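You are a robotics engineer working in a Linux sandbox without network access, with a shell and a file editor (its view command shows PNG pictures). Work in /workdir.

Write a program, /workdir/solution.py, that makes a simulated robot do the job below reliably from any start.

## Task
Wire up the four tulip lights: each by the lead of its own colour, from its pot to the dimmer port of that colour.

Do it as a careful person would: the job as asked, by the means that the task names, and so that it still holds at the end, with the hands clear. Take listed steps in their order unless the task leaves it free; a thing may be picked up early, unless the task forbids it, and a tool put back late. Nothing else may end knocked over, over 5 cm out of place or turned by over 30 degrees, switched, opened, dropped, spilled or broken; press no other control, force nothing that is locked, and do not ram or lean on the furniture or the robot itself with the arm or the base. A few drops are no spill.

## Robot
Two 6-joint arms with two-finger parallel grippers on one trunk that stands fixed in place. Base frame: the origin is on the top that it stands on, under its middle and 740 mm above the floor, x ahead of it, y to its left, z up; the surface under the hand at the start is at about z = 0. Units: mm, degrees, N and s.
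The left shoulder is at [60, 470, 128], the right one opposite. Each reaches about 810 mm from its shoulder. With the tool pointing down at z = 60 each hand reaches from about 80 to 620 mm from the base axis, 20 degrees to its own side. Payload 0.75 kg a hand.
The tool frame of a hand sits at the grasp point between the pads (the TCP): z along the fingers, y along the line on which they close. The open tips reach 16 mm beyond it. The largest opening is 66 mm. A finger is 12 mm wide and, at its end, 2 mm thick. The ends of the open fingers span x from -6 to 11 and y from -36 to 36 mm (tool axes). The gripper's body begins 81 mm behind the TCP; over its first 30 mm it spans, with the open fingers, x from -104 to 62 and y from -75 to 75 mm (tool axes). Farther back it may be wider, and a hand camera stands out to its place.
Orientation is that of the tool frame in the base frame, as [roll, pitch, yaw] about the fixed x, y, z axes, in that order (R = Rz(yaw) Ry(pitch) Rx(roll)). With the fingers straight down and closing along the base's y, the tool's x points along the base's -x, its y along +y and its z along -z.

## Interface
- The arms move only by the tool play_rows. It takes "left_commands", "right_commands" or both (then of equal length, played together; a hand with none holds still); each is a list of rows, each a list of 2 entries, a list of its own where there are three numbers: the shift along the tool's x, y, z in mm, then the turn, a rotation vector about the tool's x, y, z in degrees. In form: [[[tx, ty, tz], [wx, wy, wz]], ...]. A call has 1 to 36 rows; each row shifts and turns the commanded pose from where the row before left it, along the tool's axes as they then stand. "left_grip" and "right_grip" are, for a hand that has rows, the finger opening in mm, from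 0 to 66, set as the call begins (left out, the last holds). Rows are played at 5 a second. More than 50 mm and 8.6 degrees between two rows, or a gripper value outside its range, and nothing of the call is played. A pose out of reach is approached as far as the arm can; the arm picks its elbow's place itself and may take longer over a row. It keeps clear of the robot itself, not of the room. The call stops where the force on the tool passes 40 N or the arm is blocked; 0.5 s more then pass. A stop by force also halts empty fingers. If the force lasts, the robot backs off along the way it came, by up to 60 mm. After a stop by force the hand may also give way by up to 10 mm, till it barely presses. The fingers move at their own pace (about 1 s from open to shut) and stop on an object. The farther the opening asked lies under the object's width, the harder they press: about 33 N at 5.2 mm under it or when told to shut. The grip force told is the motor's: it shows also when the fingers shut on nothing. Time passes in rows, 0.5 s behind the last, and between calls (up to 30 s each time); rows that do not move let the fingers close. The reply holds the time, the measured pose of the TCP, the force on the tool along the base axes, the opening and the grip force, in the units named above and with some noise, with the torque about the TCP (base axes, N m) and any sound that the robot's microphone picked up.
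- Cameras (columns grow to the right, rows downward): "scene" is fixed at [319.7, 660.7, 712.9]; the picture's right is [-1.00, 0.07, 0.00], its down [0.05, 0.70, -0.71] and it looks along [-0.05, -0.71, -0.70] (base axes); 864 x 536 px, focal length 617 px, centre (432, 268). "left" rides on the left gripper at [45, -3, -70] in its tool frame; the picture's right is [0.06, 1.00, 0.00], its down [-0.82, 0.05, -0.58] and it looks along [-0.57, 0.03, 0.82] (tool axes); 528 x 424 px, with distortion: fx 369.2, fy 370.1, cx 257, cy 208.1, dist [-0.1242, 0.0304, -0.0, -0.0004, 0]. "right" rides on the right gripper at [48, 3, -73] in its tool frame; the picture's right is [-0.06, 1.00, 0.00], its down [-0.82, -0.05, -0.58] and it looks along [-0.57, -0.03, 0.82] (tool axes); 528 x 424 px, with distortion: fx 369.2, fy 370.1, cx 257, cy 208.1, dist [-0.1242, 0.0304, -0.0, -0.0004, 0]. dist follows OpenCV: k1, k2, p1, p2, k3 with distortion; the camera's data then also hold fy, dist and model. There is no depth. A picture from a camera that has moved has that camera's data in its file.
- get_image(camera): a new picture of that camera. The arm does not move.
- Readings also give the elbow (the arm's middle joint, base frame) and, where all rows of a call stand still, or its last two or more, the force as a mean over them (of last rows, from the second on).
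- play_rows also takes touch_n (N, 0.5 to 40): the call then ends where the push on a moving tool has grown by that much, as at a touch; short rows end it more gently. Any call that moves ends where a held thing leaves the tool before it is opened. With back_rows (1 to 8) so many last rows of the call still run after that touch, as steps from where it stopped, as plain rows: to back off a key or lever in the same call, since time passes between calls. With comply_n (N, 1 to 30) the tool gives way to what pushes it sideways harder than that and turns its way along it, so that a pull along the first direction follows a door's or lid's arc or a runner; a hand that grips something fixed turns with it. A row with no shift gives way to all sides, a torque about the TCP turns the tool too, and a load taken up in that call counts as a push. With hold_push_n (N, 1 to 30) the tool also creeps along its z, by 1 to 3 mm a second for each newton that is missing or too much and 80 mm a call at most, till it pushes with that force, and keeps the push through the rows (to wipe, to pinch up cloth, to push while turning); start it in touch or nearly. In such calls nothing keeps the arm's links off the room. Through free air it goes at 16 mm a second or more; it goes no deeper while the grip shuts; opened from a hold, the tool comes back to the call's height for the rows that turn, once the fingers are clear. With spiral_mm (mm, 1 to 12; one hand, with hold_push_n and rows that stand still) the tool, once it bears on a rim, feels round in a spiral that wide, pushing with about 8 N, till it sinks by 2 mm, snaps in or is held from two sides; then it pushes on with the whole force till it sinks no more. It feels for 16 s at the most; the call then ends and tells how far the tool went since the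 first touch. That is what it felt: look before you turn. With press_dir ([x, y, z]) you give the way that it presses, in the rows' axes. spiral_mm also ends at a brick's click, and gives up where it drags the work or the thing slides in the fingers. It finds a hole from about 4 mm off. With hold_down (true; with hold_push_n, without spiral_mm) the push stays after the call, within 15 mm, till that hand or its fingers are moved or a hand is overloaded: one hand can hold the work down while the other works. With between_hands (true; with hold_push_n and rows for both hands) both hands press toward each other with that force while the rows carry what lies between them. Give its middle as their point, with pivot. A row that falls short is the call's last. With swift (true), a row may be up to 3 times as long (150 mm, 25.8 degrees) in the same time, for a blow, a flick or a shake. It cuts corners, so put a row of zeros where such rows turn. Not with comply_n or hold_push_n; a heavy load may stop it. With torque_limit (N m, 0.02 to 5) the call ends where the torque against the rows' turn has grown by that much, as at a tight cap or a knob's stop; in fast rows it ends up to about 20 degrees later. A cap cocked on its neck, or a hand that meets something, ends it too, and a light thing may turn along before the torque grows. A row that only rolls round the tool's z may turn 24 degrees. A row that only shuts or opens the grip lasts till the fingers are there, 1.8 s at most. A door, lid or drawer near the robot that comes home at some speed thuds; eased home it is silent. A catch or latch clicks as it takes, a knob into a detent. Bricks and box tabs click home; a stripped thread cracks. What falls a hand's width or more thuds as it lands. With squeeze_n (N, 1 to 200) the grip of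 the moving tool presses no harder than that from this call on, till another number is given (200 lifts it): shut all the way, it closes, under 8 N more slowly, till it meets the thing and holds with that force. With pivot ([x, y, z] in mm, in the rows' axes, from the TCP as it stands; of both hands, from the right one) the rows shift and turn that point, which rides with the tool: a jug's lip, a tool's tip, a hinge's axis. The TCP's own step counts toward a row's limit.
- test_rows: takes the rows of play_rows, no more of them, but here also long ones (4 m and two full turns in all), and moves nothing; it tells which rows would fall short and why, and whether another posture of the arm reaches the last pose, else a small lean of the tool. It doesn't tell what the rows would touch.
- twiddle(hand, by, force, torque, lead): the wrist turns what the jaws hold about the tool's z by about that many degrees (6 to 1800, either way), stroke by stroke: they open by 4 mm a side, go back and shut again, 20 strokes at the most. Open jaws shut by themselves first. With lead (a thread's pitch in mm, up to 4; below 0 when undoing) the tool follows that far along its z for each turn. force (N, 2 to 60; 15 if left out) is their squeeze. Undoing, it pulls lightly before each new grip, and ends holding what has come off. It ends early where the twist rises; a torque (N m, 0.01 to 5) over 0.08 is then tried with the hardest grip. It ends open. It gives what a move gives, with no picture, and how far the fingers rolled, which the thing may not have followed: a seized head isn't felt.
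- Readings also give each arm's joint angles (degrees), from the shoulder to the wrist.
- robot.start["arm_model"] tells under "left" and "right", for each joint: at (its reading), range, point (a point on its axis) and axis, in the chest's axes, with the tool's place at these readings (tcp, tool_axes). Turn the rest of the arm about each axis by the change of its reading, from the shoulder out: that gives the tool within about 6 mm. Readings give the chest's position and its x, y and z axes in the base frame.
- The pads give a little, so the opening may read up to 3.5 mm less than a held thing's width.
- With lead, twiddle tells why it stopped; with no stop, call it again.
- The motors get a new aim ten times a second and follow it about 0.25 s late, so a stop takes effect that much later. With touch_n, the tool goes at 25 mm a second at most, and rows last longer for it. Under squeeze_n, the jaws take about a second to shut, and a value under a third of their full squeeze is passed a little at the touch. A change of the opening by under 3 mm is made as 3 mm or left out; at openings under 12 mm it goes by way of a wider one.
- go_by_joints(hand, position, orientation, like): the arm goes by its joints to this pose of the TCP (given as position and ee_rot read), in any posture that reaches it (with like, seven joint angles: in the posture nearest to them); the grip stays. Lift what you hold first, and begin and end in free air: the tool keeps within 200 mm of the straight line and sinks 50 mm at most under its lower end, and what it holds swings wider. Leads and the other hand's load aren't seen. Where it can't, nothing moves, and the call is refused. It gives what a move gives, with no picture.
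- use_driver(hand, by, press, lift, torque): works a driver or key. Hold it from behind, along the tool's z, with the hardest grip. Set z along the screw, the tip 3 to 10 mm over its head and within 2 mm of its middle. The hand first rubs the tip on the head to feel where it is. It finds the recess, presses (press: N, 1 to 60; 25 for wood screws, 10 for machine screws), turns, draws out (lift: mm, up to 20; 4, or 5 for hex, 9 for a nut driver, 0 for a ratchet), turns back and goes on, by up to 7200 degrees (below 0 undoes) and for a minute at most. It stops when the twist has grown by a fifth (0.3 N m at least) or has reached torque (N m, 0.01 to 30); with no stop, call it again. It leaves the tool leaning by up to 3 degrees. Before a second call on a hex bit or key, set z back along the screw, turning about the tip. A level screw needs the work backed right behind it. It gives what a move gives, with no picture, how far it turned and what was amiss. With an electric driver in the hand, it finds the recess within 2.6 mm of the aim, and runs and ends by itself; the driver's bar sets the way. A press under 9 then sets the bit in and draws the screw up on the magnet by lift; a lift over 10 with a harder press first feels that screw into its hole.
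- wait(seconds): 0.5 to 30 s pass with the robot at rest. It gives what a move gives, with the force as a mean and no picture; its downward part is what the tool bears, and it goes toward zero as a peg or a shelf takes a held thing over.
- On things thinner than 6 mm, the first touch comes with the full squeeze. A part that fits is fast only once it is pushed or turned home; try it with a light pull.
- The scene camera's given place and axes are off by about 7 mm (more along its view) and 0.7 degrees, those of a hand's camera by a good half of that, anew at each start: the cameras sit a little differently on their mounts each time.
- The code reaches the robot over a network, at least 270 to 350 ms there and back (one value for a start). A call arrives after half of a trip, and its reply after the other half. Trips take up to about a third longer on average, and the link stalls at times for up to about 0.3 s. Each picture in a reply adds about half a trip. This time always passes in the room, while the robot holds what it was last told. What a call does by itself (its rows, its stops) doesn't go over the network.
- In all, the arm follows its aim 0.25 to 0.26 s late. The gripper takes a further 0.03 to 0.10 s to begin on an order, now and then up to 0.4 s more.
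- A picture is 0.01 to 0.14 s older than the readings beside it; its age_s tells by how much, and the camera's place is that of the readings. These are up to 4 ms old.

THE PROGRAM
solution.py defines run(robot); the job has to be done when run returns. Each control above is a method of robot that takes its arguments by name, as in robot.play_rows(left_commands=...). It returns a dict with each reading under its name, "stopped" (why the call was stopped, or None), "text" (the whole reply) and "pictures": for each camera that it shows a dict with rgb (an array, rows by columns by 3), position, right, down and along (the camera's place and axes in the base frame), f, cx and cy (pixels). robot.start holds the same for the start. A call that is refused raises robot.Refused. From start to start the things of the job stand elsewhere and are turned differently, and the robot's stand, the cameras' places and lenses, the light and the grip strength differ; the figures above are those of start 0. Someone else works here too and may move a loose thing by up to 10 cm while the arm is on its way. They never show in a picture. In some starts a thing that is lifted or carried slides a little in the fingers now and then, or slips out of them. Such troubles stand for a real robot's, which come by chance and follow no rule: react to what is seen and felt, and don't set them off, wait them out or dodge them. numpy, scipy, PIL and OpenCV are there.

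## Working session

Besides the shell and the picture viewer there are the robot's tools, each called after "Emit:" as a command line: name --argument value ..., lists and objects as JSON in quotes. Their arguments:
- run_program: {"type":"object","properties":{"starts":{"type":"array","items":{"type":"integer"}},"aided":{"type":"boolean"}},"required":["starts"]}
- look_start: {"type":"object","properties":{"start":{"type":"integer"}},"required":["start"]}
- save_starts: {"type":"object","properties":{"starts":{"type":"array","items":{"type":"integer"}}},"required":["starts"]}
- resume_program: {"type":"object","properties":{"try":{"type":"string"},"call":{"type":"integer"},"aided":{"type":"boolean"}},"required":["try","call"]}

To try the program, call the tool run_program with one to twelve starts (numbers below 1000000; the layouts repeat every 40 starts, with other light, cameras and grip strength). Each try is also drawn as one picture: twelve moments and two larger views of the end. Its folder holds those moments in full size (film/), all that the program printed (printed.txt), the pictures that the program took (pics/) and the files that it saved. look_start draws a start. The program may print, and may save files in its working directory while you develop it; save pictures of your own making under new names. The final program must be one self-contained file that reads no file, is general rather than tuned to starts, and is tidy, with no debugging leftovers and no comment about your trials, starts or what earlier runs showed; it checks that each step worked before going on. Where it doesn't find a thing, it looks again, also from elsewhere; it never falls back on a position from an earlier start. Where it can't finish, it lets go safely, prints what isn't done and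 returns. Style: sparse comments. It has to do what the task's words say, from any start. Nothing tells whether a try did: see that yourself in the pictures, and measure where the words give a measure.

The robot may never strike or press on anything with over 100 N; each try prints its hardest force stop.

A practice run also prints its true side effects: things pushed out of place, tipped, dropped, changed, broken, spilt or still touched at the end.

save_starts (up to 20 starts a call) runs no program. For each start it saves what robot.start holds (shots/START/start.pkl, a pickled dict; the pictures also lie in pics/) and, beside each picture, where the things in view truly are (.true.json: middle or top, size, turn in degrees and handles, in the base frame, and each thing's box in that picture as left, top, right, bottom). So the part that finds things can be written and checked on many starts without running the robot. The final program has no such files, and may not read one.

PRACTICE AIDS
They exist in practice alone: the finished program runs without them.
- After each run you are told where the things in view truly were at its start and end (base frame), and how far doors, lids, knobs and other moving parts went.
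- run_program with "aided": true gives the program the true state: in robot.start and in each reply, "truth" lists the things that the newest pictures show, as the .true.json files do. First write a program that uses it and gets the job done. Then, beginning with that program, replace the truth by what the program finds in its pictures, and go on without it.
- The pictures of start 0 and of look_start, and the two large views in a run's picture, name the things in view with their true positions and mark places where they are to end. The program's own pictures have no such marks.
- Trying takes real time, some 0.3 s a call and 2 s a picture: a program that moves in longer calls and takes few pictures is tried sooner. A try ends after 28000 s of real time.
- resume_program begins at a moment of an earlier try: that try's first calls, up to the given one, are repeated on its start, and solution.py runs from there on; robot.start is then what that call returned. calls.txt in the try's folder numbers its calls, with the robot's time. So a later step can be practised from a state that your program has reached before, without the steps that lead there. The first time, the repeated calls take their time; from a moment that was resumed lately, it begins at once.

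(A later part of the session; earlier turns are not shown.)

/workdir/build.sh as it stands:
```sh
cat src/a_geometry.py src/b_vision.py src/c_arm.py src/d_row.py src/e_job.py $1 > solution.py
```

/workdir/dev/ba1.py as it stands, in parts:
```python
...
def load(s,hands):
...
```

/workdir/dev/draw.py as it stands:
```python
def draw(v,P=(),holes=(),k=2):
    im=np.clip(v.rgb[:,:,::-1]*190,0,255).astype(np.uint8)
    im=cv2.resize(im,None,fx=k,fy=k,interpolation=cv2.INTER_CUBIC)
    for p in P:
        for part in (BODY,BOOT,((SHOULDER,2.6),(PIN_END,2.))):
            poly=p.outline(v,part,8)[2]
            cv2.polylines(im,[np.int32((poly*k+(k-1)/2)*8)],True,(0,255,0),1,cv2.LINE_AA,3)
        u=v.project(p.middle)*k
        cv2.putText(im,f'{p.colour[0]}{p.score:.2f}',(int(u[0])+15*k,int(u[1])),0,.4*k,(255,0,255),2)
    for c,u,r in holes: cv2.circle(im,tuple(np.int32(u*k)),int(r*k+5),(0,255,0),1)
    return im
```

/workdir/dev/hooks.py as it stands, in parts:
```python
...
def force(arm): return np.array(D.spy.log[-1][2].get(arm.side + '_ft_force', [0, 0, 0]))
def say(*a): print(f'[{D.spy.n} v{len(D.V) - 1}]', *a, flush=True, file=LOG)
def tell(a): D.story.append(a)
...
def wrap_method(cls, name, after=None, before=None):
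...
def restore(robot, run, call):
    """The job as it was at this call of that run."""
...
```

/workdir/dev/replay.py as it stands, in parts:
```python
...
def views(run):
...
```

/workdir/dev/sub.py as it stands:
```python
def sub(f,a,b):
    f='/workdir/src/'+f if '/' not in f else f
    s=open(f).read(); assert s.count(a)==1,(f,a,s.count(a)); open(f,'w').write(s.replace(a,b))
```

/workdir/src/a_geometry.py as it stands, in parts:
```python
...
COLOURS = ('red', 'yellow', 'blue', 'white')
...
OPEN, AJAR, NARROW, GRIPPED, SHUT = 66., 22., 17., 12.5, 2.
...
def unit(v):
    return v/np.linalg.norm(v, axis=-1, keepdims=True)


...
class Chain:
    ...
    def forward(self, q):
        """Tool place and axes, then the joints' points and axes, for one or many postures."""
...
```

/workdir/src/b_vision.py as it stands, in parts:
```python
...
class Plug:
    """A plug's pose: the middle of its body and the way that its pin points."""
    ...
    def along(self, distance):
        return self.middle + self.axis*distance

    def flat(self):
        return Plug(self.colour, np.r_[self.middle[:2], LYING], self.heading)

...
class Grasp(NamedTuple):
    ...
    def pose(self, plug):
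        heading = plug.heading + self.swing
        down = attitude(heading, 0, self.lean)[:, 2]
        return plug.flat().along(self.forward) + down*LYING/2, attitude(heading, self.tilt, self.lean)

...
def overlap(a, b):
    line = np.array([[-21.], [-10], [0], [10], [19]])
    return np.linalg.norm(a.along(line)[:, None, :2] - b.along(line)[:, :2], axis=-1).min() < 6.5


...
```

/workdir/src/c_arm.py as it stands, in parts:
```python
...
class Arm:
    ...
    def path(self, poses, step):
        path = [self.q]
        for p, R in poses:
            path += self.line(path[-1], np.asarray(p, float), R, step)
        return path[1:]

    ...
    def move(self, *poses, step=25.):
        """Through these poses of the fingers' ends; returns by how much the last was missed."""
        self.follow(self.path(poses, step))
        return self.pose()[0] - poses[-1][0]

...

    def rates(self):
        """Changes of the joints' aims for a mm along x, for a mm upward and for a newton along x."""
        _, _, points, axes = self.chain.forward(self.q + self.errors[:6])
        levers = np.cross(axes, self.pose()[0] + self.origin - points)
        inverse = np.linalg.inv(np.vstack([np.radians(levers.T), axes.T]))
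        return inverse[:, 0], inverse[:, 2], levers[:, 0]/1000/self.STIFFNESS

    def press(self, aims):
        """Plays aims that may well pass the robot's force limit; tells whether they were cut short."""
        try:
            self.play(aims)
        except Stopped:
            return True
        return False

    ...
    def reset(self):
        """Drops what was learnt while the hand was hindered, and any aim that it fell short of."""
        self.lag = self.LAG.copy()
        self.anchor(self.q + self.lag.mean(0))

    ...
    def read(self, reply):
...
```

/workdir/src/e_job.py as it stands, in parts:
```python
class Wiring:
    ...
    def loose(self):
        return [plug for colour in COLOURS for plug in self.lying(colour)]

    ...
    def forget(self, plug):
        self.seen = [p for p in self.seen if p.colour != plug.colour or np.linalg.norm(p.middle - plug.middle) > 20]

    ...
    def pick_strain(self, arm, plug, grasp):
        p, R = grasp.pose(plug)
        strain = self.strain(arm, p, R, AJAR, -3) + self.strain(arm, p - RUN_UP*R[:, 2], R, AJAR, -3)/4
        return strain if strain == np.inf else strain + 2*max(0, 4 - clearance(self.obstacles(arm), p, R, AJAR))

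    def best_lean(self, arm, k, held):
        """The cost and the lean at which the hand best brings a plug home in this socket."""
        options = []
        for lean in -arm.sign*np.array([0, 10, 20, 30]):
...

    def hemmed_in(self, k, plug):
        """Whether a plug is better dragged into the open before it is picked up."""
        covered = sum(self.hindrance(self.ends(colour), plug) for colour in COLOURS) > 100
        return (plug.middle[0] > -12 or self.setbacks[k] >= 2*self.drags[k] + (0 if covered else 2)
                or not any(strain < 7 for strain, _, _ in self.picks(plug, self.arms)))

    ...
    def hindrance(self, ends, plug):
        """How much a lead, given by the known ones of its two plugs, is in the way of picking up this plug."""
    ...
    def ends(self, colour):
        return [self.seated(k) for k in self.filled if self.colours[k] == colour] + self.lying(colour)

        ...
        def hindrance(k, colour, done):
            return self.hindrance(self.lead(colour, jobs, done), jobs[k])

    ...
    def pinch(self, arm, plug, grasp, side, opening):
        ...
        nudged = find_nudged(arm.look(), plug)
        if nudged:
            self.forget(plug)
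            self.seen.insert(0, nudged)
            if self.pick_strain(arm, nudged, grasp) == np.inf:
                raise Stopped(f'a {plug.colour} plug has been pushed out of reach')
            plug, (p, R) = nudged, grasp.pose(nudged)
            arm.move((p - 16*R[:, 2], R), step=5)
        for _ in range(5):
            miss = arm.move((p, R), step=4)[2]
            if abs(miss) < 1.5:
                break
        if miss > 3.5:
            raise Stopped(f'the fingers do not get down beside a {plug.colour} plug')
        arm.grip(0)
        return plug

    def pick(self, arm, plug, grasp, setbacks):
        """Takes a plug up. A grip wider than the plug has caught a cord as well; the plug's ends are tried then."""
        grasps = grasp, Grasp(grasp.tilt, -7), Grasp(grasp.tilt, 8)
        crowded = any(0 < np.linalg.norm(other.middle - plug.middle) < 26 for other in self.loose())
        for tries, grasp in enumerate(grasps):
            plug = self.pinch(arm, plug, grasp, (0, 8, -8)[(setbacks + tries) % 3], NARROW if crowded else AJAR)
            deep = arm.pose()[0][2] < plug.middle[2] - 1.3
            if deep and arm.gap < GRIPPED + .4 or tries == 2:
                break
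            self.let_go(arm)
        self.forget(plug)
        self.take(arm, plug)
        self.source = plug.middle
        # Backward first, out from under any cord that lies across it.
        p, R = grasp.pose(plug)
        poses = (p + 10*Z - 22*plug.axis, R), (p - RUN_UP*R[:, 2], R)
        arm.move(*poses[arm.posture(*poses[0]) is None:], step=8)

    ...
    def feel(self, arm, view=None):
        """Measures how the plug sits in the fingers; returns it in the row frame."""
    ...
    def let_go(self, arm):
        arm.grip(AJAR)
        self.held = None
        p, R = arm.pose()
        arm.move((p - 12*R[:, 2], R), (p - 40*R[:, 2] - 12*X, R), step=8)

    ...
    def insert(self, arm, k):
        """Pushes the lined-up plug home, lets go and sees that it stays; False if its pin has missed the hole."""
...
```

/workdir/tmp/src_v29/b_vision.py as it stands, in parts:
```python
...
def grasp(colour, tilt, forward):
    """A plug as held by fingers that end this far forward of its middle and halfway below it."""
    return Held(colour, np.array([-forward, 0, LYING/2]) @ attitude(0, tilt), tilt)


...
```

```bash
cd /workdir; cat > tmp/ed.py <<'E'
import sys; sys.path.insert(0, 'dev')
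from sub import sub
J = 'src/e_job.py'
sub(J, '''    def hemmed_in(self, k, plug):
        """Whether a plug is better dragged into the open before it is picked up."""
        covered = sum(self.hindrance(self.ends(colour), plug) for colour in COLOURS) > 100
''', '''    def spacing(self, plug):
        """From a plug's middle to the axis of its nearest neighbour on the table."""
        axes = [other.along(np.c_[-12:13:4]) for other in self.loose() if not overlap(other, plug)]
        return np.linalg.norm(np.reshape(axes, (-1, 3)) - plug.middle, axis=1).min(initial=99)

    def hemmed_in(self, k, plug):
        """Whether a plug is better dragged into the open before it is picked up."""
        covered = self.spacing(plug) < 16 or sum(self.hindrance(self.ends(c), plug) for c in COLOURS) > 100
''')
sub(J, '''        crowded = any(0 < np.linalg.norm(other.middle - plug.middle) < 26 for other in self.loose())
''', '''        opening = NARROW if self.spacing(plug) < 24 else AJAR
''')
sub(J, '''(0, 8, -8)[(setbacks + tries) % 3], NARROW if crowded else AJAR)''', '''(0, 8, -8)[(setbacks + tries) % 3], opening)''')
sub(J, '''        for _ in range(5):
            miss = arm.move((p, R), step=4)[2]
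            if abs(miss) < 1.5:
                break
''', '''        for tries in range(5):
            miss = arm.move((p, R), step=4)[2]
            if abs(miss) < 1.5 or tries and miss > 7:
                break
''')
sub(J, '''        p, R = grasp.pose(plug)
        pull = -55*unit(plug.flat().axis + 1.2*X)
        arm.move((p + pull + 4*Z, R), step=6)
        self.let_go(arm)
        self.forget(plug)
        self.seen.insert(0, Plug(plug.colour, plug.middle + pull, plug.heading))
''', '''        moved = arm.tug(4*Z - 55*unit(plug.flat().axis + 1.2*X))
        self.let_go(arm)
        self.forget(plug)
        self.seen.insert(0, Plug(plug.colour, plug.middle + moved, plug.heading).flat())
''')
sub('src/c_arm.py', '''    def rates(self):
''', '''    def tug(self, shift):
        """Shifts the hand bit by bit, and no farther where something holds it back; returns how far it got."""
        p, R = self.pose()
        for part in np.arange(1, 7)/6:
            if np.linalg.norm(self.move((p + shift*part, R), step=4)) > 7:
                self.reset()
                break
        return self.pose()[0] - p

    def rates(self):
''')
E
python3 tmp/ed.py; cat >> dev/hooks.py <<'E'
wrap_method(Arm, 'tug', lambda r, arm, s: (say('  tug', r.round(1), 'of', s.round(1), force(arm)), tell(f'tug{np.linalg.norm(r):.0f}')))
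E
cat dev/res.sh; sh build.sh dev/hooks.py; grep -n "def overlap" -A4 src/b_vision.py
```

```text
#!/bin/sh
# usage: res.sh RUN CALL : builds a solution that goes on with the work from that state
cat dev/hooks.py > tmp/extra.py
cat >> tmp/extra.py <<F
def _run(robot):
    job = restore(robot, '$1', $2); Wiring.prepare = lambda j: None
    try: job.work()
    except TROUBLE as trouble: print('Given up', trouble)
    job.use(None); job.report()
F
sh build.sh tmp/extra.py
354:def overlap(a, b):
355-    line = np.array([[-21.], [-10], [0], [10], [19]])
356-    return np.linalg.norm(a.along(line)[:, None, :2] - b.along(line)[:, :2], axis=-1).min() < 6.5
357-
358-
```

```bash
cd /workdir; sh dev/res.sh 036_start52 152
```

```text
(no output)
```

Emit:
resume_program --try "036_start52" --call 152 --aided true

```text
start 52: the program ran to its end; ended at 664 s after 239 calls; force stops 0; side effects: none; picture: runs/037_start52/film.png
truly, at the start (base frame, mm): red lead middle [212.0, 216.0, 4.0]; red plug middle [280.0, 309.0, 7.0], turned -55.0 degrees; red plug middle [321.0, 250.0, 7.0], turned -55.0 degrees; white lead middle [197.0, 136.0, 4.0]; white plug middle [307.0, 157.0, 7.0], turned -99.0 degrees; white plug middle [302.0, 85.0, 7.0], turned -97.0 degrees; yellow lead middle [184.0, 96.0, 3.0]; yellow plug middle [296.0, 121.0, 7.0], turned -94.0 degrees; yellow plug middle [288.0, 50.0, 7.0], turned -96.0 degrees; blue lead middle [94.0, -198.0, 3.0]; blue plug middle [203.0, -164.0, 7.0], turned -91.0 degrees; blue plug middle [202.0, -236.0, 7.0], turned -91.0 degrees
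truly, at the end (base frame, mm): red lead middle [255.0, 175.0, 31.0]; red plug middle [336.0, 280.0, 45.0], turned -89.0 degrees; red plug middle [336.0, 51.0, 45.0], turned -90.0 degrees; white lead middle [248.0, 98.0, 25.0]; white plug middle [336.0, 185.0, 45.0], turned -89.0 degrees; white plug middle [336.0, -33.0, 45.0], turned -90.0 degrees; yellow lead middle [239.0, -18.0, 18.0]; yellow plug middle [335.0, 93.0, 45.0], turned -89.0 degrees; yellow plug middle [336.0, -125.0, 45.0], turned -90.0 degrees; blue lead middle [240.0, -105.0, 21.0]; blue plug middle [336.0, 9.0, 45.0], turned -90.0 degrees; blue plug middle [336.0, -220.0, 45.0], turned -91.0 degrees
home 8 grip 33.6 | d2 under17 tug55 search | c1 L F18 | c5 under71 L F14 | c2 under43 L F22 x2:-14.9 | c7 R F14 | c4 R F10 | inspect x2:-15.1
```

```bash
cd /workdir; sh dev/res.sh 036_start52 321
```

```text
(no output)
```

Emit:
resume_program --try "036_start52" --call 321 --aided true

```text
start 52: the program ran to its end; ended at 929 s after 198 calls; force stops 1, the hardest at 42 N; side effects: none; picture: runs/038_start52/film.png
truly, at the start (base frame, mm): red lead middle [212.0, 216.0, 4.0]; red plug middle [280.0, 309.0, 7.0], turned -55.0 degrees; red plug middle [321.0, 250.0, 7.0], turned -55.0 degrees; white lead middle [197.0, 136.0, 4.0]; white plug middle [307.0, 157.0, 7.0], turned -99.0 degrees; white plug middle [302.0, 85.0, 7.0], turned -97.0 degrees; yellow lead middle [184.0, 96.0, 3.0]; yellow plug middle [296.0, 121.0, 7.0], turned -94.0 degrees; yellow plug middle [288.0, 50.0, 7.0], turned -96.0 degrees; blue lead middle [94.0, -198.0, 3.0]; blue plug middle [203.0, -164.0, 7.0], turned -91.0 degrees; blue plug middle [202.0, -236.0, 7.0], turned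 -91.0 degrees
truly, at the end (base frame, mm): red lead middle [239.0, 170.0, 22.0]; red plug middle [335.0, 280.0, 45.0], turned -89.0 degrees; red plug middle [336.0, 51.0, 45.0], turned -90.0 degrees; white lead middle [258.0, 90.0, 28.0]; white plug middle [336.0, -33.0, 45.0], turned -91.0 degrees; white plug middle [335.0, 185.0, 45.0], turned -89.0 degrees; yellow lead middle [242.0, -11.0, 17.0]; yellow plug middle [336.0, 93.0, 45.0], turned -89.0 degrees; yellow plug middle [336.0, -125.0, 45.0], turned -90.0 degrees; blue lead middle [240.0, -106.0, 21.0]; blue plug middle [336.0, 9.0, 45.0], turned -90.0 degrees; blue plug middle [336.0, -220.0, 45.0], turned -90.0 degrees
home 8 grip 33.7 | d5 tug15 | d5 under106 tug55 | c5 L F14 | c7 R F18 | c4 R !142:the hand is held off its way lay | c4 R F10 | inspect
```

```bash
cd /workdir; grep -E "===|tug|  gap|STOPPED|>>" runs/038_start52/log.txt | cut -c1-150 | head -50
```

```text
[0 v-1] === drag 5 white [-110.    0.    7.] h-93.5 r0.0 s0.00  2.0976305913353954
[11 v1]   gap 6.0
[14 v1]   tug [-7.1 12.4  5.8] of [-43.9  33.2   4. ] [-1.2  5.6  1.9]
[16 v1] === drag 5 white [-121.3   27.5    7. ] h-83.5 r0.0 s0.00  105.59515892214922
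[25 v3]   gap 6.8
[31 v3]   tug [-43.7  33.4   4.9] of [-43.9  33.1   4. ] [  5.1 -10.5  -4.2]
[33 v3] === connect 5 white [-166.6   73.7    7. ] h-83.2 r0.0 s0.00  2.482150860654081
[47 v5]   gap 12.6
   >> 70 heard: snap
[78 v13] === connect 7 blue [-147.9 -266.3    6.8] h-5.9 r-0.0 s0.99  0.0
[89 v15]   gap 12.3
   >> 113 heard: snap
[121 v24] === connect 4 blue [-136.  -186.9    6.8] h21.2 r-1.2 s0.88  0.0
[131 v26]   gap 12.7
[142 v28] connect STOPPED the hand is held off its way
[150 v28] === connect 4 blue [-130. -180.    7.] h-0.1 r0.0 s0.00  0.0
[163 v30]   gap 12.6
   >> 181 heard: snap
[187 v35] === inspect
[198 v39] END home 8 grip 33.7 | d5 tug15 | d5 under106 tug55 | c5 L F14 | c7 R F18 | c4 R !142:the hand is held off its way lay | c4 R F10 | inspect
```

```bash
cd /workdir; sh build.sh dev/hooks.py; cp -r src tmp/src_v31; awk 'length > 119' src/*.py
```

```text
(no output)
```

Emit:
run_program --starts '[89,74,82,92,91,58,53,85]' --aided true

```text
start 89: the program ran to its end; ended at 833 s after 463 calls; force stops 0; side effects: none; picture: runs/039_start89/film.png
truly, at the start (base frame, mm): red lead middle [213.0, 255.0, 3.0]; red plug middle [326.0, 264.0, 7.0], turned -103.0 degrees; red plug middle [310.0, 194.0, 7.0], turned -103.0 degrees; white lead middle [210.0, 21.0, 3.0]; white plug middle [319.0, 57.0, 7.0], turned -90.0 degrees; white plug middle [319.0, -15.0, 7.0], turned -90.0 degrees; yellow lead middle [225.0, -51.0, 4.0]; yellow plug middle [340.0, -59.0, 7.0], turned -113.0 degrees; yellow plug middle [311.0, -126.0, 7.0], turned -113.0 degrees; blue lead middle [156.0, -183.0, 3.0]; blue plug middle [270.0, -176.0, 7.0], turned -105.0 degrees; blue plug middle [252.0, -245.0, 7.0], turned -105.0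 degrees
truly, at the end (base frame, mm): red lead middle [290.0, 115.0, 20.0]; red plug middle [386.0, 230.0, 45.0], turned -90.0 degrees; red plug middle [386.0, 1.0, 44.0], turned -89.0 degrees; white lead middle [291.0, 24.0, 18.0]; white plug middle [386.0, 135.0, 45.0], turned -90.0 degrees; white plug middle [386.0, -83.0, 45.0], turned -90.0 degrees; yellow lead middle [327.0, -75.0, 33.0]; yellow plug middle [385.0, 43.0, 45.0], turned -89.0 degrees; yellow plug middle [386.0, -175.0, 45.0], turned -90.0 degrees; blue lead middle [291.0, -153.0, 21.0]; blue plug middle [385.0, -41.0, 46.0], turned -90.0 degrees; blue plug middle [386.0, -270.0, 45.0], turned -90.0 degrees
home 8 grip 33.8 | c1 L F18 | c2 L F10 | d5 under145 nudged !128:t of a white plug was missed search | d5 under184 tug55 | c5 under68 L blind lean-20 lean-20 lean-20 lean-10 !177:g has shifted in the fingers lay | c5 R blind !195:a white plug was missed search | c5 under86 R35 nudged F14 | c0 L F18 | c7 R F18 | c4 R F18 | c6 under5 R F14 | c3 L F14 | inspect

start 74: the program ran to its end; ended at 791 s after 430 calls; force stops 0; side effects: none; picture: runs/039_start74/film.png
truly, at the start (base frame, mm): red lead middle [210.0, 157.0, 3.0]; red plug middle [304.0, 222.0, 7.0], turned -73.0 degrees; red plug middle [324.0, 153.0, 7.0], turned -73.0 degrees; white lead middle [217.0, -48.0, 4.0]; white plug middle [284.0, 40.0, 7.0], turned -61.0 degrees; white plug middle [334.0, -22.0, 7.0], turned -58.0 degrees; yellow lead middle [201.0, -80.0, 3.0]; yellow plug middle [318.0, -86.0, 7.0], turned -103.0 degrees; yellow plug middle [291.0, -142.0, 7.0], turned -107.0 degrees; blue lead middle [252.0, -358.0, 3.0]; blue plug middle [360.0, -321.0, 7.0], turned -89.0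 degrees; blue plug middle [361.0, -393.0, 7.0], turned -89.0 degrees
truly, at the end (base frame, mm): red lead middle [290.0, 65.0, 20.0]; red plug middle [386.0, 180.0, 45.0], turned -89.0 degrees; red plug middle [386.0, -49.0, 45.0], turned -90.0 degrees; white lead middle [305.0, -18.0, 18.0]; white plug middle [386.0, 85.0, 45.0], turned -89.0 degrees; white plug middle [385.0, -133.0, 45.0], turned -89.0 degrees; yellow lead middle [290.0, -121.0, 19.0]; yellow plug middle [386.0, -7.0, 45.0], turned -90.0 degrees; yellow plug middle [386.0, -225.0, 45.0], turned -91.0 degrees; blue lead middle [290.0, -204.0, 20.0]; blue plug middle [386.0, -91.0, 45.0], turned -90.0 degrees; blue plug middle [386.0, -320.0, 45.0], turned -90.0 degrees
home 8 grip 33.8 | c1 L F22 | c6 R F10 | c5 R F10 | c2 moved | c2 under55 R35 nudged !163:a yellow plug was missed search | d2 under207 tug38 | c2 under71 R nudged !205:not sit right in the fingers search | c2 under58 R nudged F22 x2:-14.9 | c0 L F18 | c3 L lean-10 F14 | c4 R F22 | c7 R F6 | inspect

start 82: the program ran to its end; ended at 818 s after 455 calls; force stops 0; side effects: none; picture: runs/039_start82/film.png
truly, at the start (base frame, mm): red lead middle [151.0, 162.0, 3.0]; red plug middle [257.0, 204.0, 7.0], turned -86.0 degrees; red plug middle [262.0, 133.0, 7.0], turned -86.0 degrees; white lead middle [244.0, 36.0, 3.0]; white plug middle [357.0, 54.0, 7.0], turned -99.0 degrees; white plug middle [346.0, -17.0, 7.0], turned -99.0 degrees; yellow lead middle [159.0, -82.0, 3.0]; yellow plug middle [260.0, -27.0, 7.0], turned -79.0 degrees; yellow plug middle [273.0, -97.0, 7.0], turned -80.0 degrees; blue lead middle [178.0, -277.0, 3.0]; blue plug middle [261.0, -197.0, 7.0], turned -64.0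 degrees; blue plug middle [292.0, -262.0, 7.0], turned -64.0 degrees
truly, at the end (base frame, mm): red lead middle [294.0, 117.0, 18.0]; red plug middle [386.0, 230.0, 45.0], turned -90.0 degrees; red plug middle [385.0, 1.0, 44.0], turned -89.0 degrees; white lead middle [288.0, 27.0, 20.0]; white plug middle [386.0, 135.0, 45.0], turned -89.0 degrees; white plug middle [386.0, -83.0, 45.0], turned -91.0 degrees; yellow lead middle [290.0, -61.0, 18.0]; yellow plug middle [385.0, 43.0, 45.0], turned -89.0 degrees; yellow plug middle [386.0, -175.0, 45.0], turned -91.0 degrees; blue lead middle [290.0, -155.0, 20.0]; blue plug middle [386.0, -41.0, 45.0], turned -90.0 degrees; blue plug middle [386.0, -270.0, 45.0], turned -91.0 degrees
home 8 grip 34.1 | shift3 L25 lay | c6 R F18 search !127:a blue plug was not found search | c1 L F26 | c2 under31 R lean10 F18 | c0 L F22 | c3 L F22 | c5 under36 R F10 | c7 R F14 | c4 R F22 | inspect x3:-14.8

start 92: the program ran to its end; ended at 684 s after 393 calls; force stops 0; side effects: none; picture: runs/039_start92/film.png
truly, at the start (base frame, mm): red lead middle [212.0, 216.0, 4.0]; red plug middle [280.0, 309.0, 7.0], turned -55.0 degrees; red plug middle [321.0, 250.0, 7.0], turned -55.0 degrees; white lead middle [197.0, 136.0, 4.0]; white plug middle [307.0, 157.0, 7.0], turned -99.0 degrees; white plug middle [302.0, 85.0, 7.0], turned -97.0 degrees; yellow lead middle [184.0, 96.0, 3.0]; yellow plug middle [296.0, 121.0, 7.0], turned -94.0 degrees; yellow plug middle [288.0, 50.0, 7.0], turned -96.0 degrees; blue lead middle [94.0, -198.0, 3.0]; blue plug middle [203.0, -164.0, 7.0], turned -91.0 degrees; blue plug middle [202.0, -236.0, 7.0], turned -91.0 degrees
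truly, at the end (base frame, mm): red lead middle [254.0, 175.0, 28.0]; red plug middle [336.0, 280.0, 45.0], turned -90.0 degrees; red plug middle [336.0, 51.0, 45.0], turned -90.0 degrees; white lead middle [249.0, 97.0, 23.0]; white plug middle [336.0, 185.0, 45.0], turned -89.0 degrees; white plug middle [335.0, -32.0, 45.0], turned -91.0 degrees; yellow lead middle [239.0, -18.0, 18.0]; yellow plug middle [336.0, 93.0, 45.0], turned -90.0 degrees; yellow plug middle [336.0, -125.0, 45.0], turned -90.0 degrees; blue lead middle [240.0, -105.0, 21.0]; blue plug middle [336.0, 9.0, 45.0], turned -90.0 degrees; blue plug middle [336.0, -220.0, 45.0], turned -90.0 degrees
home 8 grip 33.7 | c6 R F18 | c0 L F10 | c3 under4 L F14 | d2 under19 tug55 search | c1 L F22 | c5 under71 L F10 | c2 under25 L F18 | c7 R F18 | c4 R F18 | inspect

start 91: the program ran to its end; ended at 658 s after 392 calls; force stops 0; side effects: none; picture: runs/039_start91/film.png
truly, at the start (base frame, mm): red lead middle [231.0, 220.0, 3.0]; red plug middle [343.0, 243.0, 7.0], turned -96.0 degrees; red plug middle [335.0, 172.0, 7.0], turned -96.0 degrees; white lead middle [284.0, 40.0, 4.0]; white plug middle [391.0, 105.0, 7.0], turned -69.0 degrees; white plug middle [390.0, 23.0, 7.0], turned -80.0 degrees; yellow lead middle [268.0, -77.0, 3.0]; yellow plug middle [369.0, -71.0, 7.0], turned -111.0 degrees; yellow plug middle [371.0, -158.0, 7.0], turned -112.0 degrees; blue lead middle [335.0, -216.0, 3.0]; blue plug middle [449.0, -223.0, 7.0], turned -111.0 degrees; blue plug middle [422.0, -290.0, 7.0], turned -112.0 degrees
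truly, at the end (base frame, mm): red lead middle [340.0, 116.0, 21.0]; red plug middle [436.0, 230.0, 45.0], turned -90.0 degrees; red plug middle [436.0, 1.0, 45.0], turned -90.0 degrees; white lead middle [339.0, 26.0, 19.0]; white plug middle [436.0, 135.0, 45.0], turned -89.0 degrees; white plug middle [436.0, -83.0, 45.0], turned -91.0 degrees; yellow lead middle [345.0, -65.0, 14.0]; yellow plug middle [435.0, 43.0, 44.0], turned -91.0 degrees; yellow plug middle [436.0, -175.0, 45.0], turned -90.0 degrees; blue lead middle [340.0, -156.0, 20.0]; blue plug middle [436.0, -41.0, 45.0], turned -90.0 degrees; blue plug middle [436.0, -270.0, 45.0], turned -90.0 degrees
home 8 grip 33.8 | d4 tug54 | c1 L F14 | c6 R F18 | c2 L F30 | c5 under67 R35 F18 | c0 L F6 | c3 L F18 | c7 R F18 | c4 under20 R35 F18 | inspect x2:-14.8

start 58: the program ran to its end; ended at 648 s after 371 calls; force stops 0; side effects: none; picture: runs/039_start58/film.png
truly, at the start (base frame, mm): red lead middle [224.0, 192.0, 3.0]; red plug middle [338.0, 181.0, 7.0], turned -114.0 degrees; red plug middle [309.0, 115.0, 7.0], turned -114.0 degrees; white lead middle [183.0, -77.0, 3.0]; white plug middle [264.0, 4.0, 7.0], turned -63.0 degrees; white plug middle [297.0, -60.0, 7.0], turned -63.0 degrees; yellow lead middle [114.0, -121.0, 4.0]; yellow plug middle [210.0, -59.0, 7.0], turned -75.0 degrees; yellow plug middle [229.0, -128.0, 7.0], turned -75.0 degrees; blue lead middle [186.0, -259.0, 3.0]; blue plug middle [287.0, -205.0, 7.0], turned -80.0 degrees; blue plug middle [299.0, -275.0, 7.0], turned -80.0 degrees
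truly, at the end (base frame, mm): red lead middle [240.0, 15.0, 21.0]; red plug middle [336.0, 130.0, 45.0], turned -90.0 degrees; red plug middle [335.0, -98.0, 45.0], turned -92.0 degrees; white lead middle [239.0, -76.0, 19.0]; white plug middle [336.0, 35.0, 45.0], turned -90.0 degrees; white plug middle [336.0, -183.0, 45.0], turned -90.0 degrees; yellow lead middle [238.0, -166.0, 21.0]; yellow plug middle [336.0, -57.0, 45.0], turned -90.0 degrees; yellow plug middle [336.0, -275.0, 45.0], turned -90.0 degrees; blue lead middle [241.0, -256.0, 20.0]; blue plug middle [336.0, -141.0, 45.0], turned -90.0 degrees; blue plug middle [336.0, -370.0, 45.0], turned -90.0 degrees
home 8 grip 34.0 | d0 tug55 | c7 R F3 | c6 R F10 | c4 R F22 | c5 R F22bottomed | c2 R F18 | c1 L F14 | c3 L lean-20 F18 | c0 L F14 | inspect

start 53: the program ran to its end; ended at 635 s after 364 calls; force stops 0; side effects: none; picture: runs/039_start53/film.png
truly, at the start (base frame, mm): red lead middle [223.0, 214.0, 3.0]; red plug middle [333.0, 248.0, 7.0], turned -91.0 degrees; red plug middle [331.0, 176.0, 7.0], turned -91.0 degrees; white lead middle [226.0, -18.0, 3.0]; white plug middle [319.0, 49.0, 7.0], turned -72.0 degrees; white plug middle [341.0, -19.0, 7.0], turned -72.0 degrees; yellow lead middle [233.0, -156.0, 3.0]; yellow plug middle [328.0, -91.0, 7.0], turned -73.0 degrees; yellow plug middle [348.0, -160.0, 7.0], turned -72.0 degrees; blue lead middle [191.0, -233.0, 3.0]; blue plug middle [300.0, -166.0, 7.0], turned -68.0 degrees; blue plug middle [289.0, -239.0, 7.0], turned -71.0 degrees
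truly, at the end (base frame, mm): red lead middle [290.0, 115.0, 21.0]; red plug middle [386.0, 230.0, 45.0], turned -90.0 degrees; red plug middle [385.0, 1.0, 45.0], turned -89.0 degrees; white lead middle [289.0, 27.0, 20.0]; white plug middle [386.0, 135.0, 45.0], turned -89.0 degrees; white plug middle [386.0, -83.0, 45.0], turned -90.0 degrees; yellow lead middle [288.0, -70.0, 20.0]; yellow plug middle [386.0, 43.0, 45.0], turned -90.0 degrees; yellow plug middle [386.0, -175.0, 45.0], turned -90.0 degrees; blue lead middle [290.0, -154.0, 20.0]; blue plug middle [386.0, -41.0, 45.0], turned -90.0 degrees; blue plug middle [386.0, -270.0, 45.0], turned -90.0 degrees
home 8 grip 33.7 | c1 L F10 | c6 R F22 | c0 L F18 | c7 R F22 | c4 under19 R F22 | c2 R lean10 F26 | c5 under4 R F14 | c3 L F14 | inspect

start 85: the program ran to its end; ended at 643 s after 381 calls; force stops 0; side effects: none; picture: runs/039_start85/film.png
truly, at the start (base frame, mm): red lead middle [238.0, 208.0, 3.0]; red plug middle [353.0, 201.0, 7.0], turned -112.0 degrees; red plug middle [326.0, 135.0, 7.0], turned -112.0 degrees; white lead middle [194.0, 66.0, 3.0]; white plug middle [309.0, 62.0, 7.0], turned -110.0 degrees; white plug middle [285.0, -5.0, 7.0], turned -110.0 degrees; yellow lead middle [233.0, -75.0, 3.0]; yellow plug middle [345.0, -99.0, 7.0], turned -120.0 degrees; yellow plug middle [309.0, -161.0, 7.0], turned -120.0 degrees; blue lead middle [143.0, -287.0, 3.0]; blue plug middle [219.0, -201.0, 7.0], turned -60.0 degrees; blue plug middle [255.0, -263.0, 7.0], turned -60.0 degrees
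truly, at the end (base frame, mm): red lead middle [289.0, 115.0, 22.0]; red plug middle [386.0, 230.0, 45.0], turned -89.0 degrees; red plug middle [386.0, 1.0, 45.0], turned -91.0 degrees; white lead middle [289.0, 29.0, 19.0]; white plug middle [386.0, 135.0, 45.0], turned -90.0 degrees; white plug middle [386.0, -83.0, 45.0], turned -91.0 degrees; yellow lead middle [288.0, -65.0, 20.0]; yellow plug middle [386.0, 43.0, 45.0], turned -89.0 degrees; yellow plug middle [386.0, -175.0, 45.0], turned -90.0 degrees; blue lead middle [290.0, -156.0, 21.0]; blue plug middle [386.0, -41.0, 45.0], turned -90.0 degrees; blue plug middle [386.0, -270.0, 45.0], turned -90.0 degrees
home 8 grip 34.2 | c3 L F18 | c1 L F26 | c2 L F18 | c0 L F26 | c5 under4 R F18 | c6 R F22 | c7 R24 F18 | c4 R24 F22 | inspect
```

```bash
cd /workdir; awk '/=== connect 5/{p=1} /=== connect 2/{p=0} p' runs/039_start58/log.txt | cut -c1-150 | tail -32; grep -l bottomed runs/0[23]*/log.txt | wc -l;  grep -l bottomed runs/0[23]*/log.txt | tr '\n' ' '
```

```text
[168 v42] examined white [-52.3  60.3   7. ] h26.9 r0.0 s0.91 T[-7.1  0.7  0.9] h27 r0
[168 v42] pick right Grasp(tilt=30, forward=3, swing=0.0, lean=0.0)
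[172 v42]   approach [ 0.3 -0.9  0.2]
[174 v43]   over  [-0.2 -0.   0.2] 0 white [-52.5  60.2   7.2] h27.0 r-0.4 s0.90 T[-6.9  0.8  0.7] h27 r0
[176 v43]   gap 12.6
[177 v44]   held [ 1.5 -0.1 -5.7] 30.6 gap 12.6 | white [-52.4  60.    7. ] h27.5 r-0.4 s0.86 T[-7.   1.   0.8] h27 r0
[181 v45]   mouth 5 [-0.08 -0.06]
[181 v45]   held [ 1.4 -0.1 -5.6] 30.4 gap 12.6 | white [-42.3 -61.6  45.5] h1.0 r0.3 s0.90 T[-7.2  0.6  0.3] h1 r1
[184 v45]   approach [ 0.2 -0.7  0.1]
[185 v46]   held [ 1.5 -0.1 -5.9] 30.4 gap 12.6 | white [-25.6 -63.2  44.9] h0.6 r-0.1 s0.94 T[-6.8  1.2  0.9] h1 r0
[186 v46]   push adv 0.0 F 0.0 lift 0.0 at [-20.4 -63.2  41.3] [-8. -8.  2.] 
[187 v46]   push adv 0.9 F 3.0 lift 0.0 at [-18.1 -63.2  41.1] [ -7. -10.   2.] 
[188 v46]   push adv 3.2 F 3.0 lift 0.0 at [-17.  -62.9  41. ] [ -8. -11.   3.] 
[189 v46]   push adv 4.4 F 3.0 lift 0.0 at [-16.5 -62.9  41. ] [ -7. -11.   5.] 
[190 v46]   push adv 4.9 F 6.0 lift 0.0 at [-15.6 -62.9  41. ] [ -7. -10.   3.] 
[191 v46]   push adv 5.8 F 10.0 lift 0.0 at [-14.4 -63.1  41. ] [-12. -13.   3.] 
[192 v46]   push adv 7.0 F 10.0 lift 0.0 at [-13.8 -63.   41. ] [-12. -10.   3.] 
[193 v47]   held [ 1.4 -0.1 -5.8] 30.3 gap 12.6 | white [-17.8 -62.8  45.4] h-0.1 r-0.1 s0.88 T[-6.7  0.8  0.4] h0 r0
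[194 v47]   push adv 7.6 F 14.0 lift -0.0 at [-11.3 -62.7  40.9] [-12.  -6.   4.] 
[195 v48]   held [ 1.4 -0.1 -5.8] 30.3 gap 12.6 | white [-14.9 -62.7  45.1] h-0.4 r0.0 s0.86 T[-7.6  0.7  0.8] h0 r0
[196 v48]   push adv 10.0 F 14.0 lift -0.0 at [ -9.8 -63.1  41.3] [-17.  -7.   6.] 
[197 v49]   held [ 1.4 -0.1 -5.8] 30.2 gap 12.6 | white [-13.5 -62.8  45.3] h-0.1 r0.0 s0.86 T[-6.9  0.8  0.5] h0 r0
[198 v49]   push adv 11.5 F 14.0 lift -0.0 at [ -9.8 -63.   41.3] [-19.  -8.   8.] 
[199 v50]   held [ 1.4 -0.1 -5.7] 30.2 gap 12.6 | white [-13.4 -62.9  45.2] h-0.1 r-0.1 s0.85 T[-7.   0.8  0.6] h0 r0
[200 v50]   push adv 11.5 F 18.0 lift -0.1 at [ -9.8 -63.   41.3] [-19. -11.   7.] 
[201 v51]   held [ 1.4 -0.1 -5.8] 30.2 gap 12.6 | white [-13.4 -62.8  45.3] h-0.2 r-0.1 s0.85 T[-7.1  0.8  0.5] h0 r0
[202 v51]   push adv 11.5 F 22.0 lift -0.1 at [ -9.7 -63.1  41.3] [-19.  -9.   8.] 
[203 v52]   held [ 1.5 -0.1 -5.8] 30.3 gap 12.6 | white [-13.5 -62.7  45.1] h-0.2 r-0.1 s0.85 T[-6.9  0.7  0.7] h0 r0
[204 v52] pushed True
[205 v53]   held [ 1.5 -0.1 -5.9] 30.3 gap 12.6 | white [-13.6 -62.8  45.2] h-0.2 r-0.1 s0.87 T[-6.9  0.8  0.6] h0 r0
[208 v54] seated 5 white [-13.4 -62.6  45.3] h-0.2 r-0.1 s0.83 T[-7.   0.5  0.5] h0 r0
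[210 v55]   plugs y[-129.   58.]69 0.91
5
runs/024_start27/log.txt runs/030_start16/log.txt runs/032_start31/log.txt runs/036_start52/log.txt runs/039_start58/log.txt 
```

```bash
cd /workdir; cat dev/hooks.py > tmp/extra.py; cat >> tmp/extra.py <<'E'
def _run(robot):
    first = robot.start
    V, log, moves, fingers, states = pickle.load(open('/workdir/runs/039_start58/views.pkl', 'rb'))
    job = restore(robot, '039_start58', 185); arm = job.active
    side, fn, n, aims, q, F, rising = [m for m in moves if m[2] == 204][-1]
    arm.read(first); arm.aim = aims[-1]; arm.command = arm.chain.forward(arm.aim)[:2]
    along, up, give = arm.rates(); aim = arm.aim
    for N in (0, 3, 6, 9, 12, 15, 18, 21, 24, 28, 32, 36):
        arm.heard = ''
        arm.press([aim - give*N]*4)
        p = job.feel(arm)
        print(N, arm.pose()[0].round(1), p.middle.round(1), force(arm), arm.heard)
        if p.middle[0] < -22: break
E
sh build.sh tmp/extra.py
```

```text
(no output)
```

Emit:
resume_program --try "039_start58" --call 204 --aided true

```text
start 58: the program ran to its end; ended at 358 s after 1 calls; force stops 0; side effects: tulip white lead b is still touched; picture: runs/040_start58/film.png
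truly, at the start (base frame, mm): red lead middle [224.0, 192.0, 3.0]; red plug middle [338.0, 181.0, 7.0], turned -114.0 degrees; red plug middle [309.0, 115.0, 7.0], turned -114.0 degrees; white lead middle [183.0, -77.0, 3.0]; white plug middle [264.0, 4.0, 7.0], turned -63.0 degrees; white plug middle [297.0, -60.0, 7.0], turned -63.0 degrees; yellow lead middle [114.0, -121.0, 4.0]; yellow plug middle [210.0, -59.0, 7.0], turned -75.0 degrees; yellow plug middle [229.0, -128.0, 7.0], turned -75.0 degrees; blue lead middle [186.0, -259.0, 3.0]; blue plug middle [287.0, -205.0, 7.0], turned -80.0 degrees; blue plug middle [299.0, -275.0, 7.0], turned -80.0 degrees
truly, at the end (base frame, mm): red lead middle [197.0, 190.0, 3.0]; red plug middle [286.0, 189.0, 7.0], turned -116.0 degrees; red plug middle [309.0, 115.0, 7.0], turned -114.0 degrees; white lead middle [203.0, -122.0, 11.0]; white plug middle [265.0, 3.0, 7.0], turned -54.0 degrees; white plug middle [336.0, -183.0, 45.0], turned -90.0 degrees; yellow lead middle [198.0, -222.0, 12.0]; yellow plug middle [220.0, -63.0, 7.0], turned -20.0 degrees; yellow plug middle [336.0, -275.0, 45.0], turned -90.0 degrees; blue lead middle [240.0, -256.0, 20.0]; blue plug middle [336.0, -141.0, 45.0], turned -90.0 degrees
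CRASH er: after(r, self, *a, **k)
              ~~~~~^^^^^^^^^^^^^^^^^^
  File "solution.py", line 1720, in _press
    f = sys._getframe(2).f_locals; D.force = max(D.force, f['force'])
                                                          ~^^^^^^^^^
KeyError: "local variable ''force'' is not defined"

home 3 grip 33.1
```

```bash
cd /workdir; sed -i 's/arm.press(\[aim - give\*N\]\*4)/arm.play([aim - give*N]*4)/' tmp/extra.py; sh build.sh tmp/extra.py
```

```text
(no output)
```

Emit:
resume_program --try "039_start58" --call 204 --aided true

```text
start 58: the program ran to its end; ended at 381 s after 22 calls; force stops 0; side effects: tulip white lead b is still touched; picture: runs/041_start58/film.png
truly, at the start (base frame, mm): red lead middle [224.0, 192.0, 3.0]; red plug middle [338.0, 181.0, 7.0], turned -114.0 degrees; red plug middle [309.0, 115.0, 7.0], turned -114.0 degrees; white lead middle [183.0, -77.0, 3.0]; white plug middle [264.0, 4.0, 7.0], turned -63.0 degrees; white plug middle [297.0, -60.0, 7.0], turned -63.0 degrees; yellow lead middle [114.0, -121.0, 4.0]; yellow plug middle [210.0, -59.0, 7.0], turned -75.0 degrees; yellow plug middle [229.0, -128.0, 7.0], turned -75.0 degrees; blue lead middle [186.0, -259.0, 3.0]; blue plug middle [287.0, -205.0, 7.0], turned -80.0 degrees; blue plug middle [299.0, -275.0, 7.0], turned -80.0 degrees
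truly, at the end (base frame, mm): red lead middle [197.0, 190.0, 3.0]; red plug middle [286.0, 189.0, 7.0], turned -116.0 degrees; red plug middle [309.0, 115.0, 7.0], turned -114.0 degrees; white lead middle [193.0, -121.0, 9.0]; white plug middle [265.0, 3.0, 7.0], turned -53.0 degrees; white plug middle [314.0, -174.0, 40.0], turned -90.0 degrees; yellow lead middle [197.0, -220.0, 12.0]; yellow plug middle [220.0, -63.0, 7.0], turned -20.0 degrees; yellow plug middle [336.0, -275.0, 45.0], turned -90.0 degrees; blue lead middle [240.0, -256.0, 20.0]; blue plug middle [336.0, -141.0, 45.0], turned -90.0 degrees
0 [ -9.4 -62.5  40.9] [-13.7 -62.6  45.2] [0 0 0] 
3 [ -9.4 -62.6  40.9] [-13.7 -62.7  45.2] [0 0 0] 
6 [ -9.4 -62.6  41. ] [-13.7 -62.7  45.3] [0 0 0] 
9 [ -9.3 -62.9  41.1] [-13.5 -63.   45.3] [0 0 0] 
12 [ -9.4 -62.9  41. ] [-13.7 -63.   45.3] [0 0 0] 
15 [ -9.6 -62.9  40.9] [-13.9 -63.   45.2] [0 0 0] 
18 [-10.  -63.   40.9] [-14.2 -63.1  45.1] [0 0 0] 
21 [-11.1 -62.8  40.8] [-15.3 -62.9  45.2] [0 0 0] 
24 [-11.6 -62.8  40.7] [-15.8 -62.9  45. ] [0 0 0] 
28 [-13.3 -63.   40.5] [-17.4 -63.1  44.9] [0 0 0] 
32 [-31.2 -53.9  35.6] [-35.  -54.   40.1] [0 0 0] pop
home 3 grip 33.3
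```

```bash
cd /workdir; sh build.sh; wc -l solution.py; python3 -m pyflakes solution.py 2>&1 | head; python3 -c "import ast;ast.parse(open('solution.py').read())"; grep -n -E "open\(|pickle|truth|imwrite|print\(|import " solution.py; grep -n "#" solution.py; tail -15 solution.py; md5sum solution.py; cp solution.py tmp/solution_v31.py
```

```text
1590 solution.py
python3.13: No module named pyflakes
6:import itertools
7:from contextlib import suppress
8:from functools import cache
9:from typing import NamedTuple
11:import cv2
12:import numpy as np
13:from scipy import ndimage
14:from scipy.optimize import least_squares
15:from scipy.spatial.transform import Rotation
1578:            print(f"Not done: no plug is known to be home in the {name} {'pot' if k in POTS else 'port'}.")
1586:        print(f'Given up: {trouble}.')
22:# The dimmer and the pots as (middle along y, half width, height).
27:# A plug's rings as (place along its axis from the middle of its body, radius).
32:# A plug's middle lies this high on the table, and this far out when it is home.
37:# The edge that ends a finger, in the tool frame.
42:# The hand from the fingers' ends on: tapering slices of the fingers, then boxes (x, z, half sizes).
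146:        # For each colour, the other leads, which may lie across its plugs.
519:    # Expected size of: six joint offsets, the camera's shift and turn on its mount, the row's place.
521:    # N m per degree.
523:    # How far each joint's aim has to lead it while it falls, and while it rises; refined with each move.
850:    # Places for the left hand in the base frame.
855:    # The most steps in all, and the most setbacks at one socket.
870:    # Moving about
952:    # Seeing
1038:    # Getting ready
1097:    # Planning
1256:    # Handling
1326:        # Backward first, out from under any cord that lies across it.
1389:                # Over a long way the cord is lifted clear of the other leads.
        for k in sorted(set(range(8)) - self.home):
            name = self.colours.get(k, f'number {k + 1}')
            print(f"Not done: no plug is known to be home in the {name} {'pot' if k in POTS else 'port'}.")


def run(robot):
    job = Wiring(robot)
    try:
        job.work()
    except Exception as trouble:
        print(f'Given up: {trouble}.')
        job.recover()
    with suppress(*TROUBLE):
        job.use(None)
    job.report()
ca5f174db0cc1a31bafe4d2b774bb0e7  solution.py
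```

Emit:
run_program --starts '[1003]'

```text
start 1003: the program ran to its end; ended at 765 s after 434 calls; force stops 2, the hardest at 40 N; side effects: none; picture: runs/042_start1003/film.png
truly, at the start (base frame, mm): red lead middle [293.0, 274.0, 3.0]; red plug middle [396.0, 323.0, 7.0], turned -83.0 degrees; red plug middle [405.0, 252.0, 7.0], turned -83.0 degrees; white lead middle [263.0, 86.0, 3.0]; white plug middle [366.0, 136.0, 7.0], turned -82.0 degrees; white plug middle [376.0, 64.0, 7.0], turned -82.0 degrees; yellow lead middle [214.0, 3.0, 4.0]; yellow plug middle [326.0, 18.0, 7.0], turned -99.0 degrees; yellow plug middle [317.0, -50.0, 7.0], turned -102.0 degrees; blue lead middle [288.0, -71.0, 3.0]; blue plug middle [402.0, -67.0, 7.0], turned -106.0 degrees; blue plug middle [382.0, -135.0, 7.0], turned -106.0 degrees
truly, at the end (base frame, mm): red lead middle [340.0, 166.0, 22.0]; red plug middle [435.0, 280.0, 45.0], turned -90.0 degrees; red plug middle [436.0, 51.0, 45.0], turned -90.0 degrees; white lead middle [339.0, 76.0, 20.0]; white plug middle [436.0, 185.0, 45.0], turned -90.0 degrees; white plug middle [436.0, -33.0, 45.0], turned -90.0 degrees; yellow lead middle [337.0, -18.0, 21.0]; yellow plug middle [436.0, 93.0, 45.0], turned -89.0 degrees; yellow plug middle [435.0, -125.0, 45.0], turned -91.0 degrees; blue lead middle [341.0, -103.0, 19.0]; blue plug middle [436.0, 9.0, 45.0], turned -89.0 degrees; blue plug middle [436.0, -220.0, 45.0], turned -90.0 degrees
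```

View /workdir/runs/042_start1003/film.png

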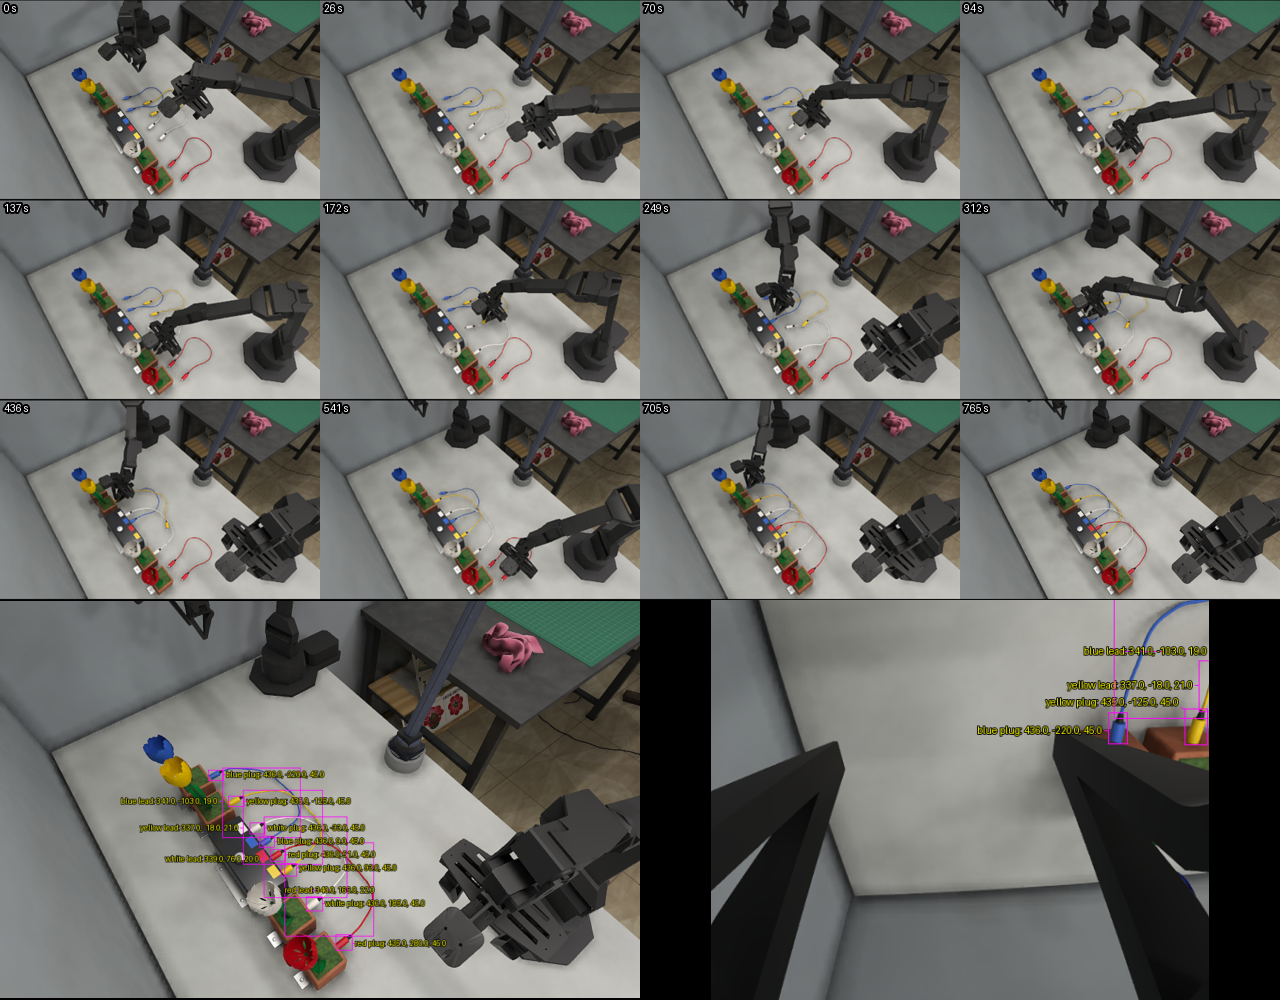

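```bash
cd /workdir; ls runs/042_start1003 runs/042_start1003/film; cat runs/042_start1003/printed.txt; head -5 runs/042_start1003/calls.txt | cut -c1-200; grep -n -i -E "stop|thud|pop" runs/042_start1003/calls.txt | cut -c1-220
```

```text
runs/042_start1003:
calls.txt
film
film.png
pics
printed.txt
solution.py

runs/042_start1003/film:
00_0s.png
01_26s.png
02_70s.png
03_94s.png
04_137s.png
05_172s.png
06_249s.png
07_312s.png
08_436s.png
09_541s.png
10_705s.png
11_765s.png
1 2.5 s play_rows
2 3.6 s go_by_joints
3 7.6 s play_rows
4 8.7 s go_by_joints
5 11.8 s play_rows
```

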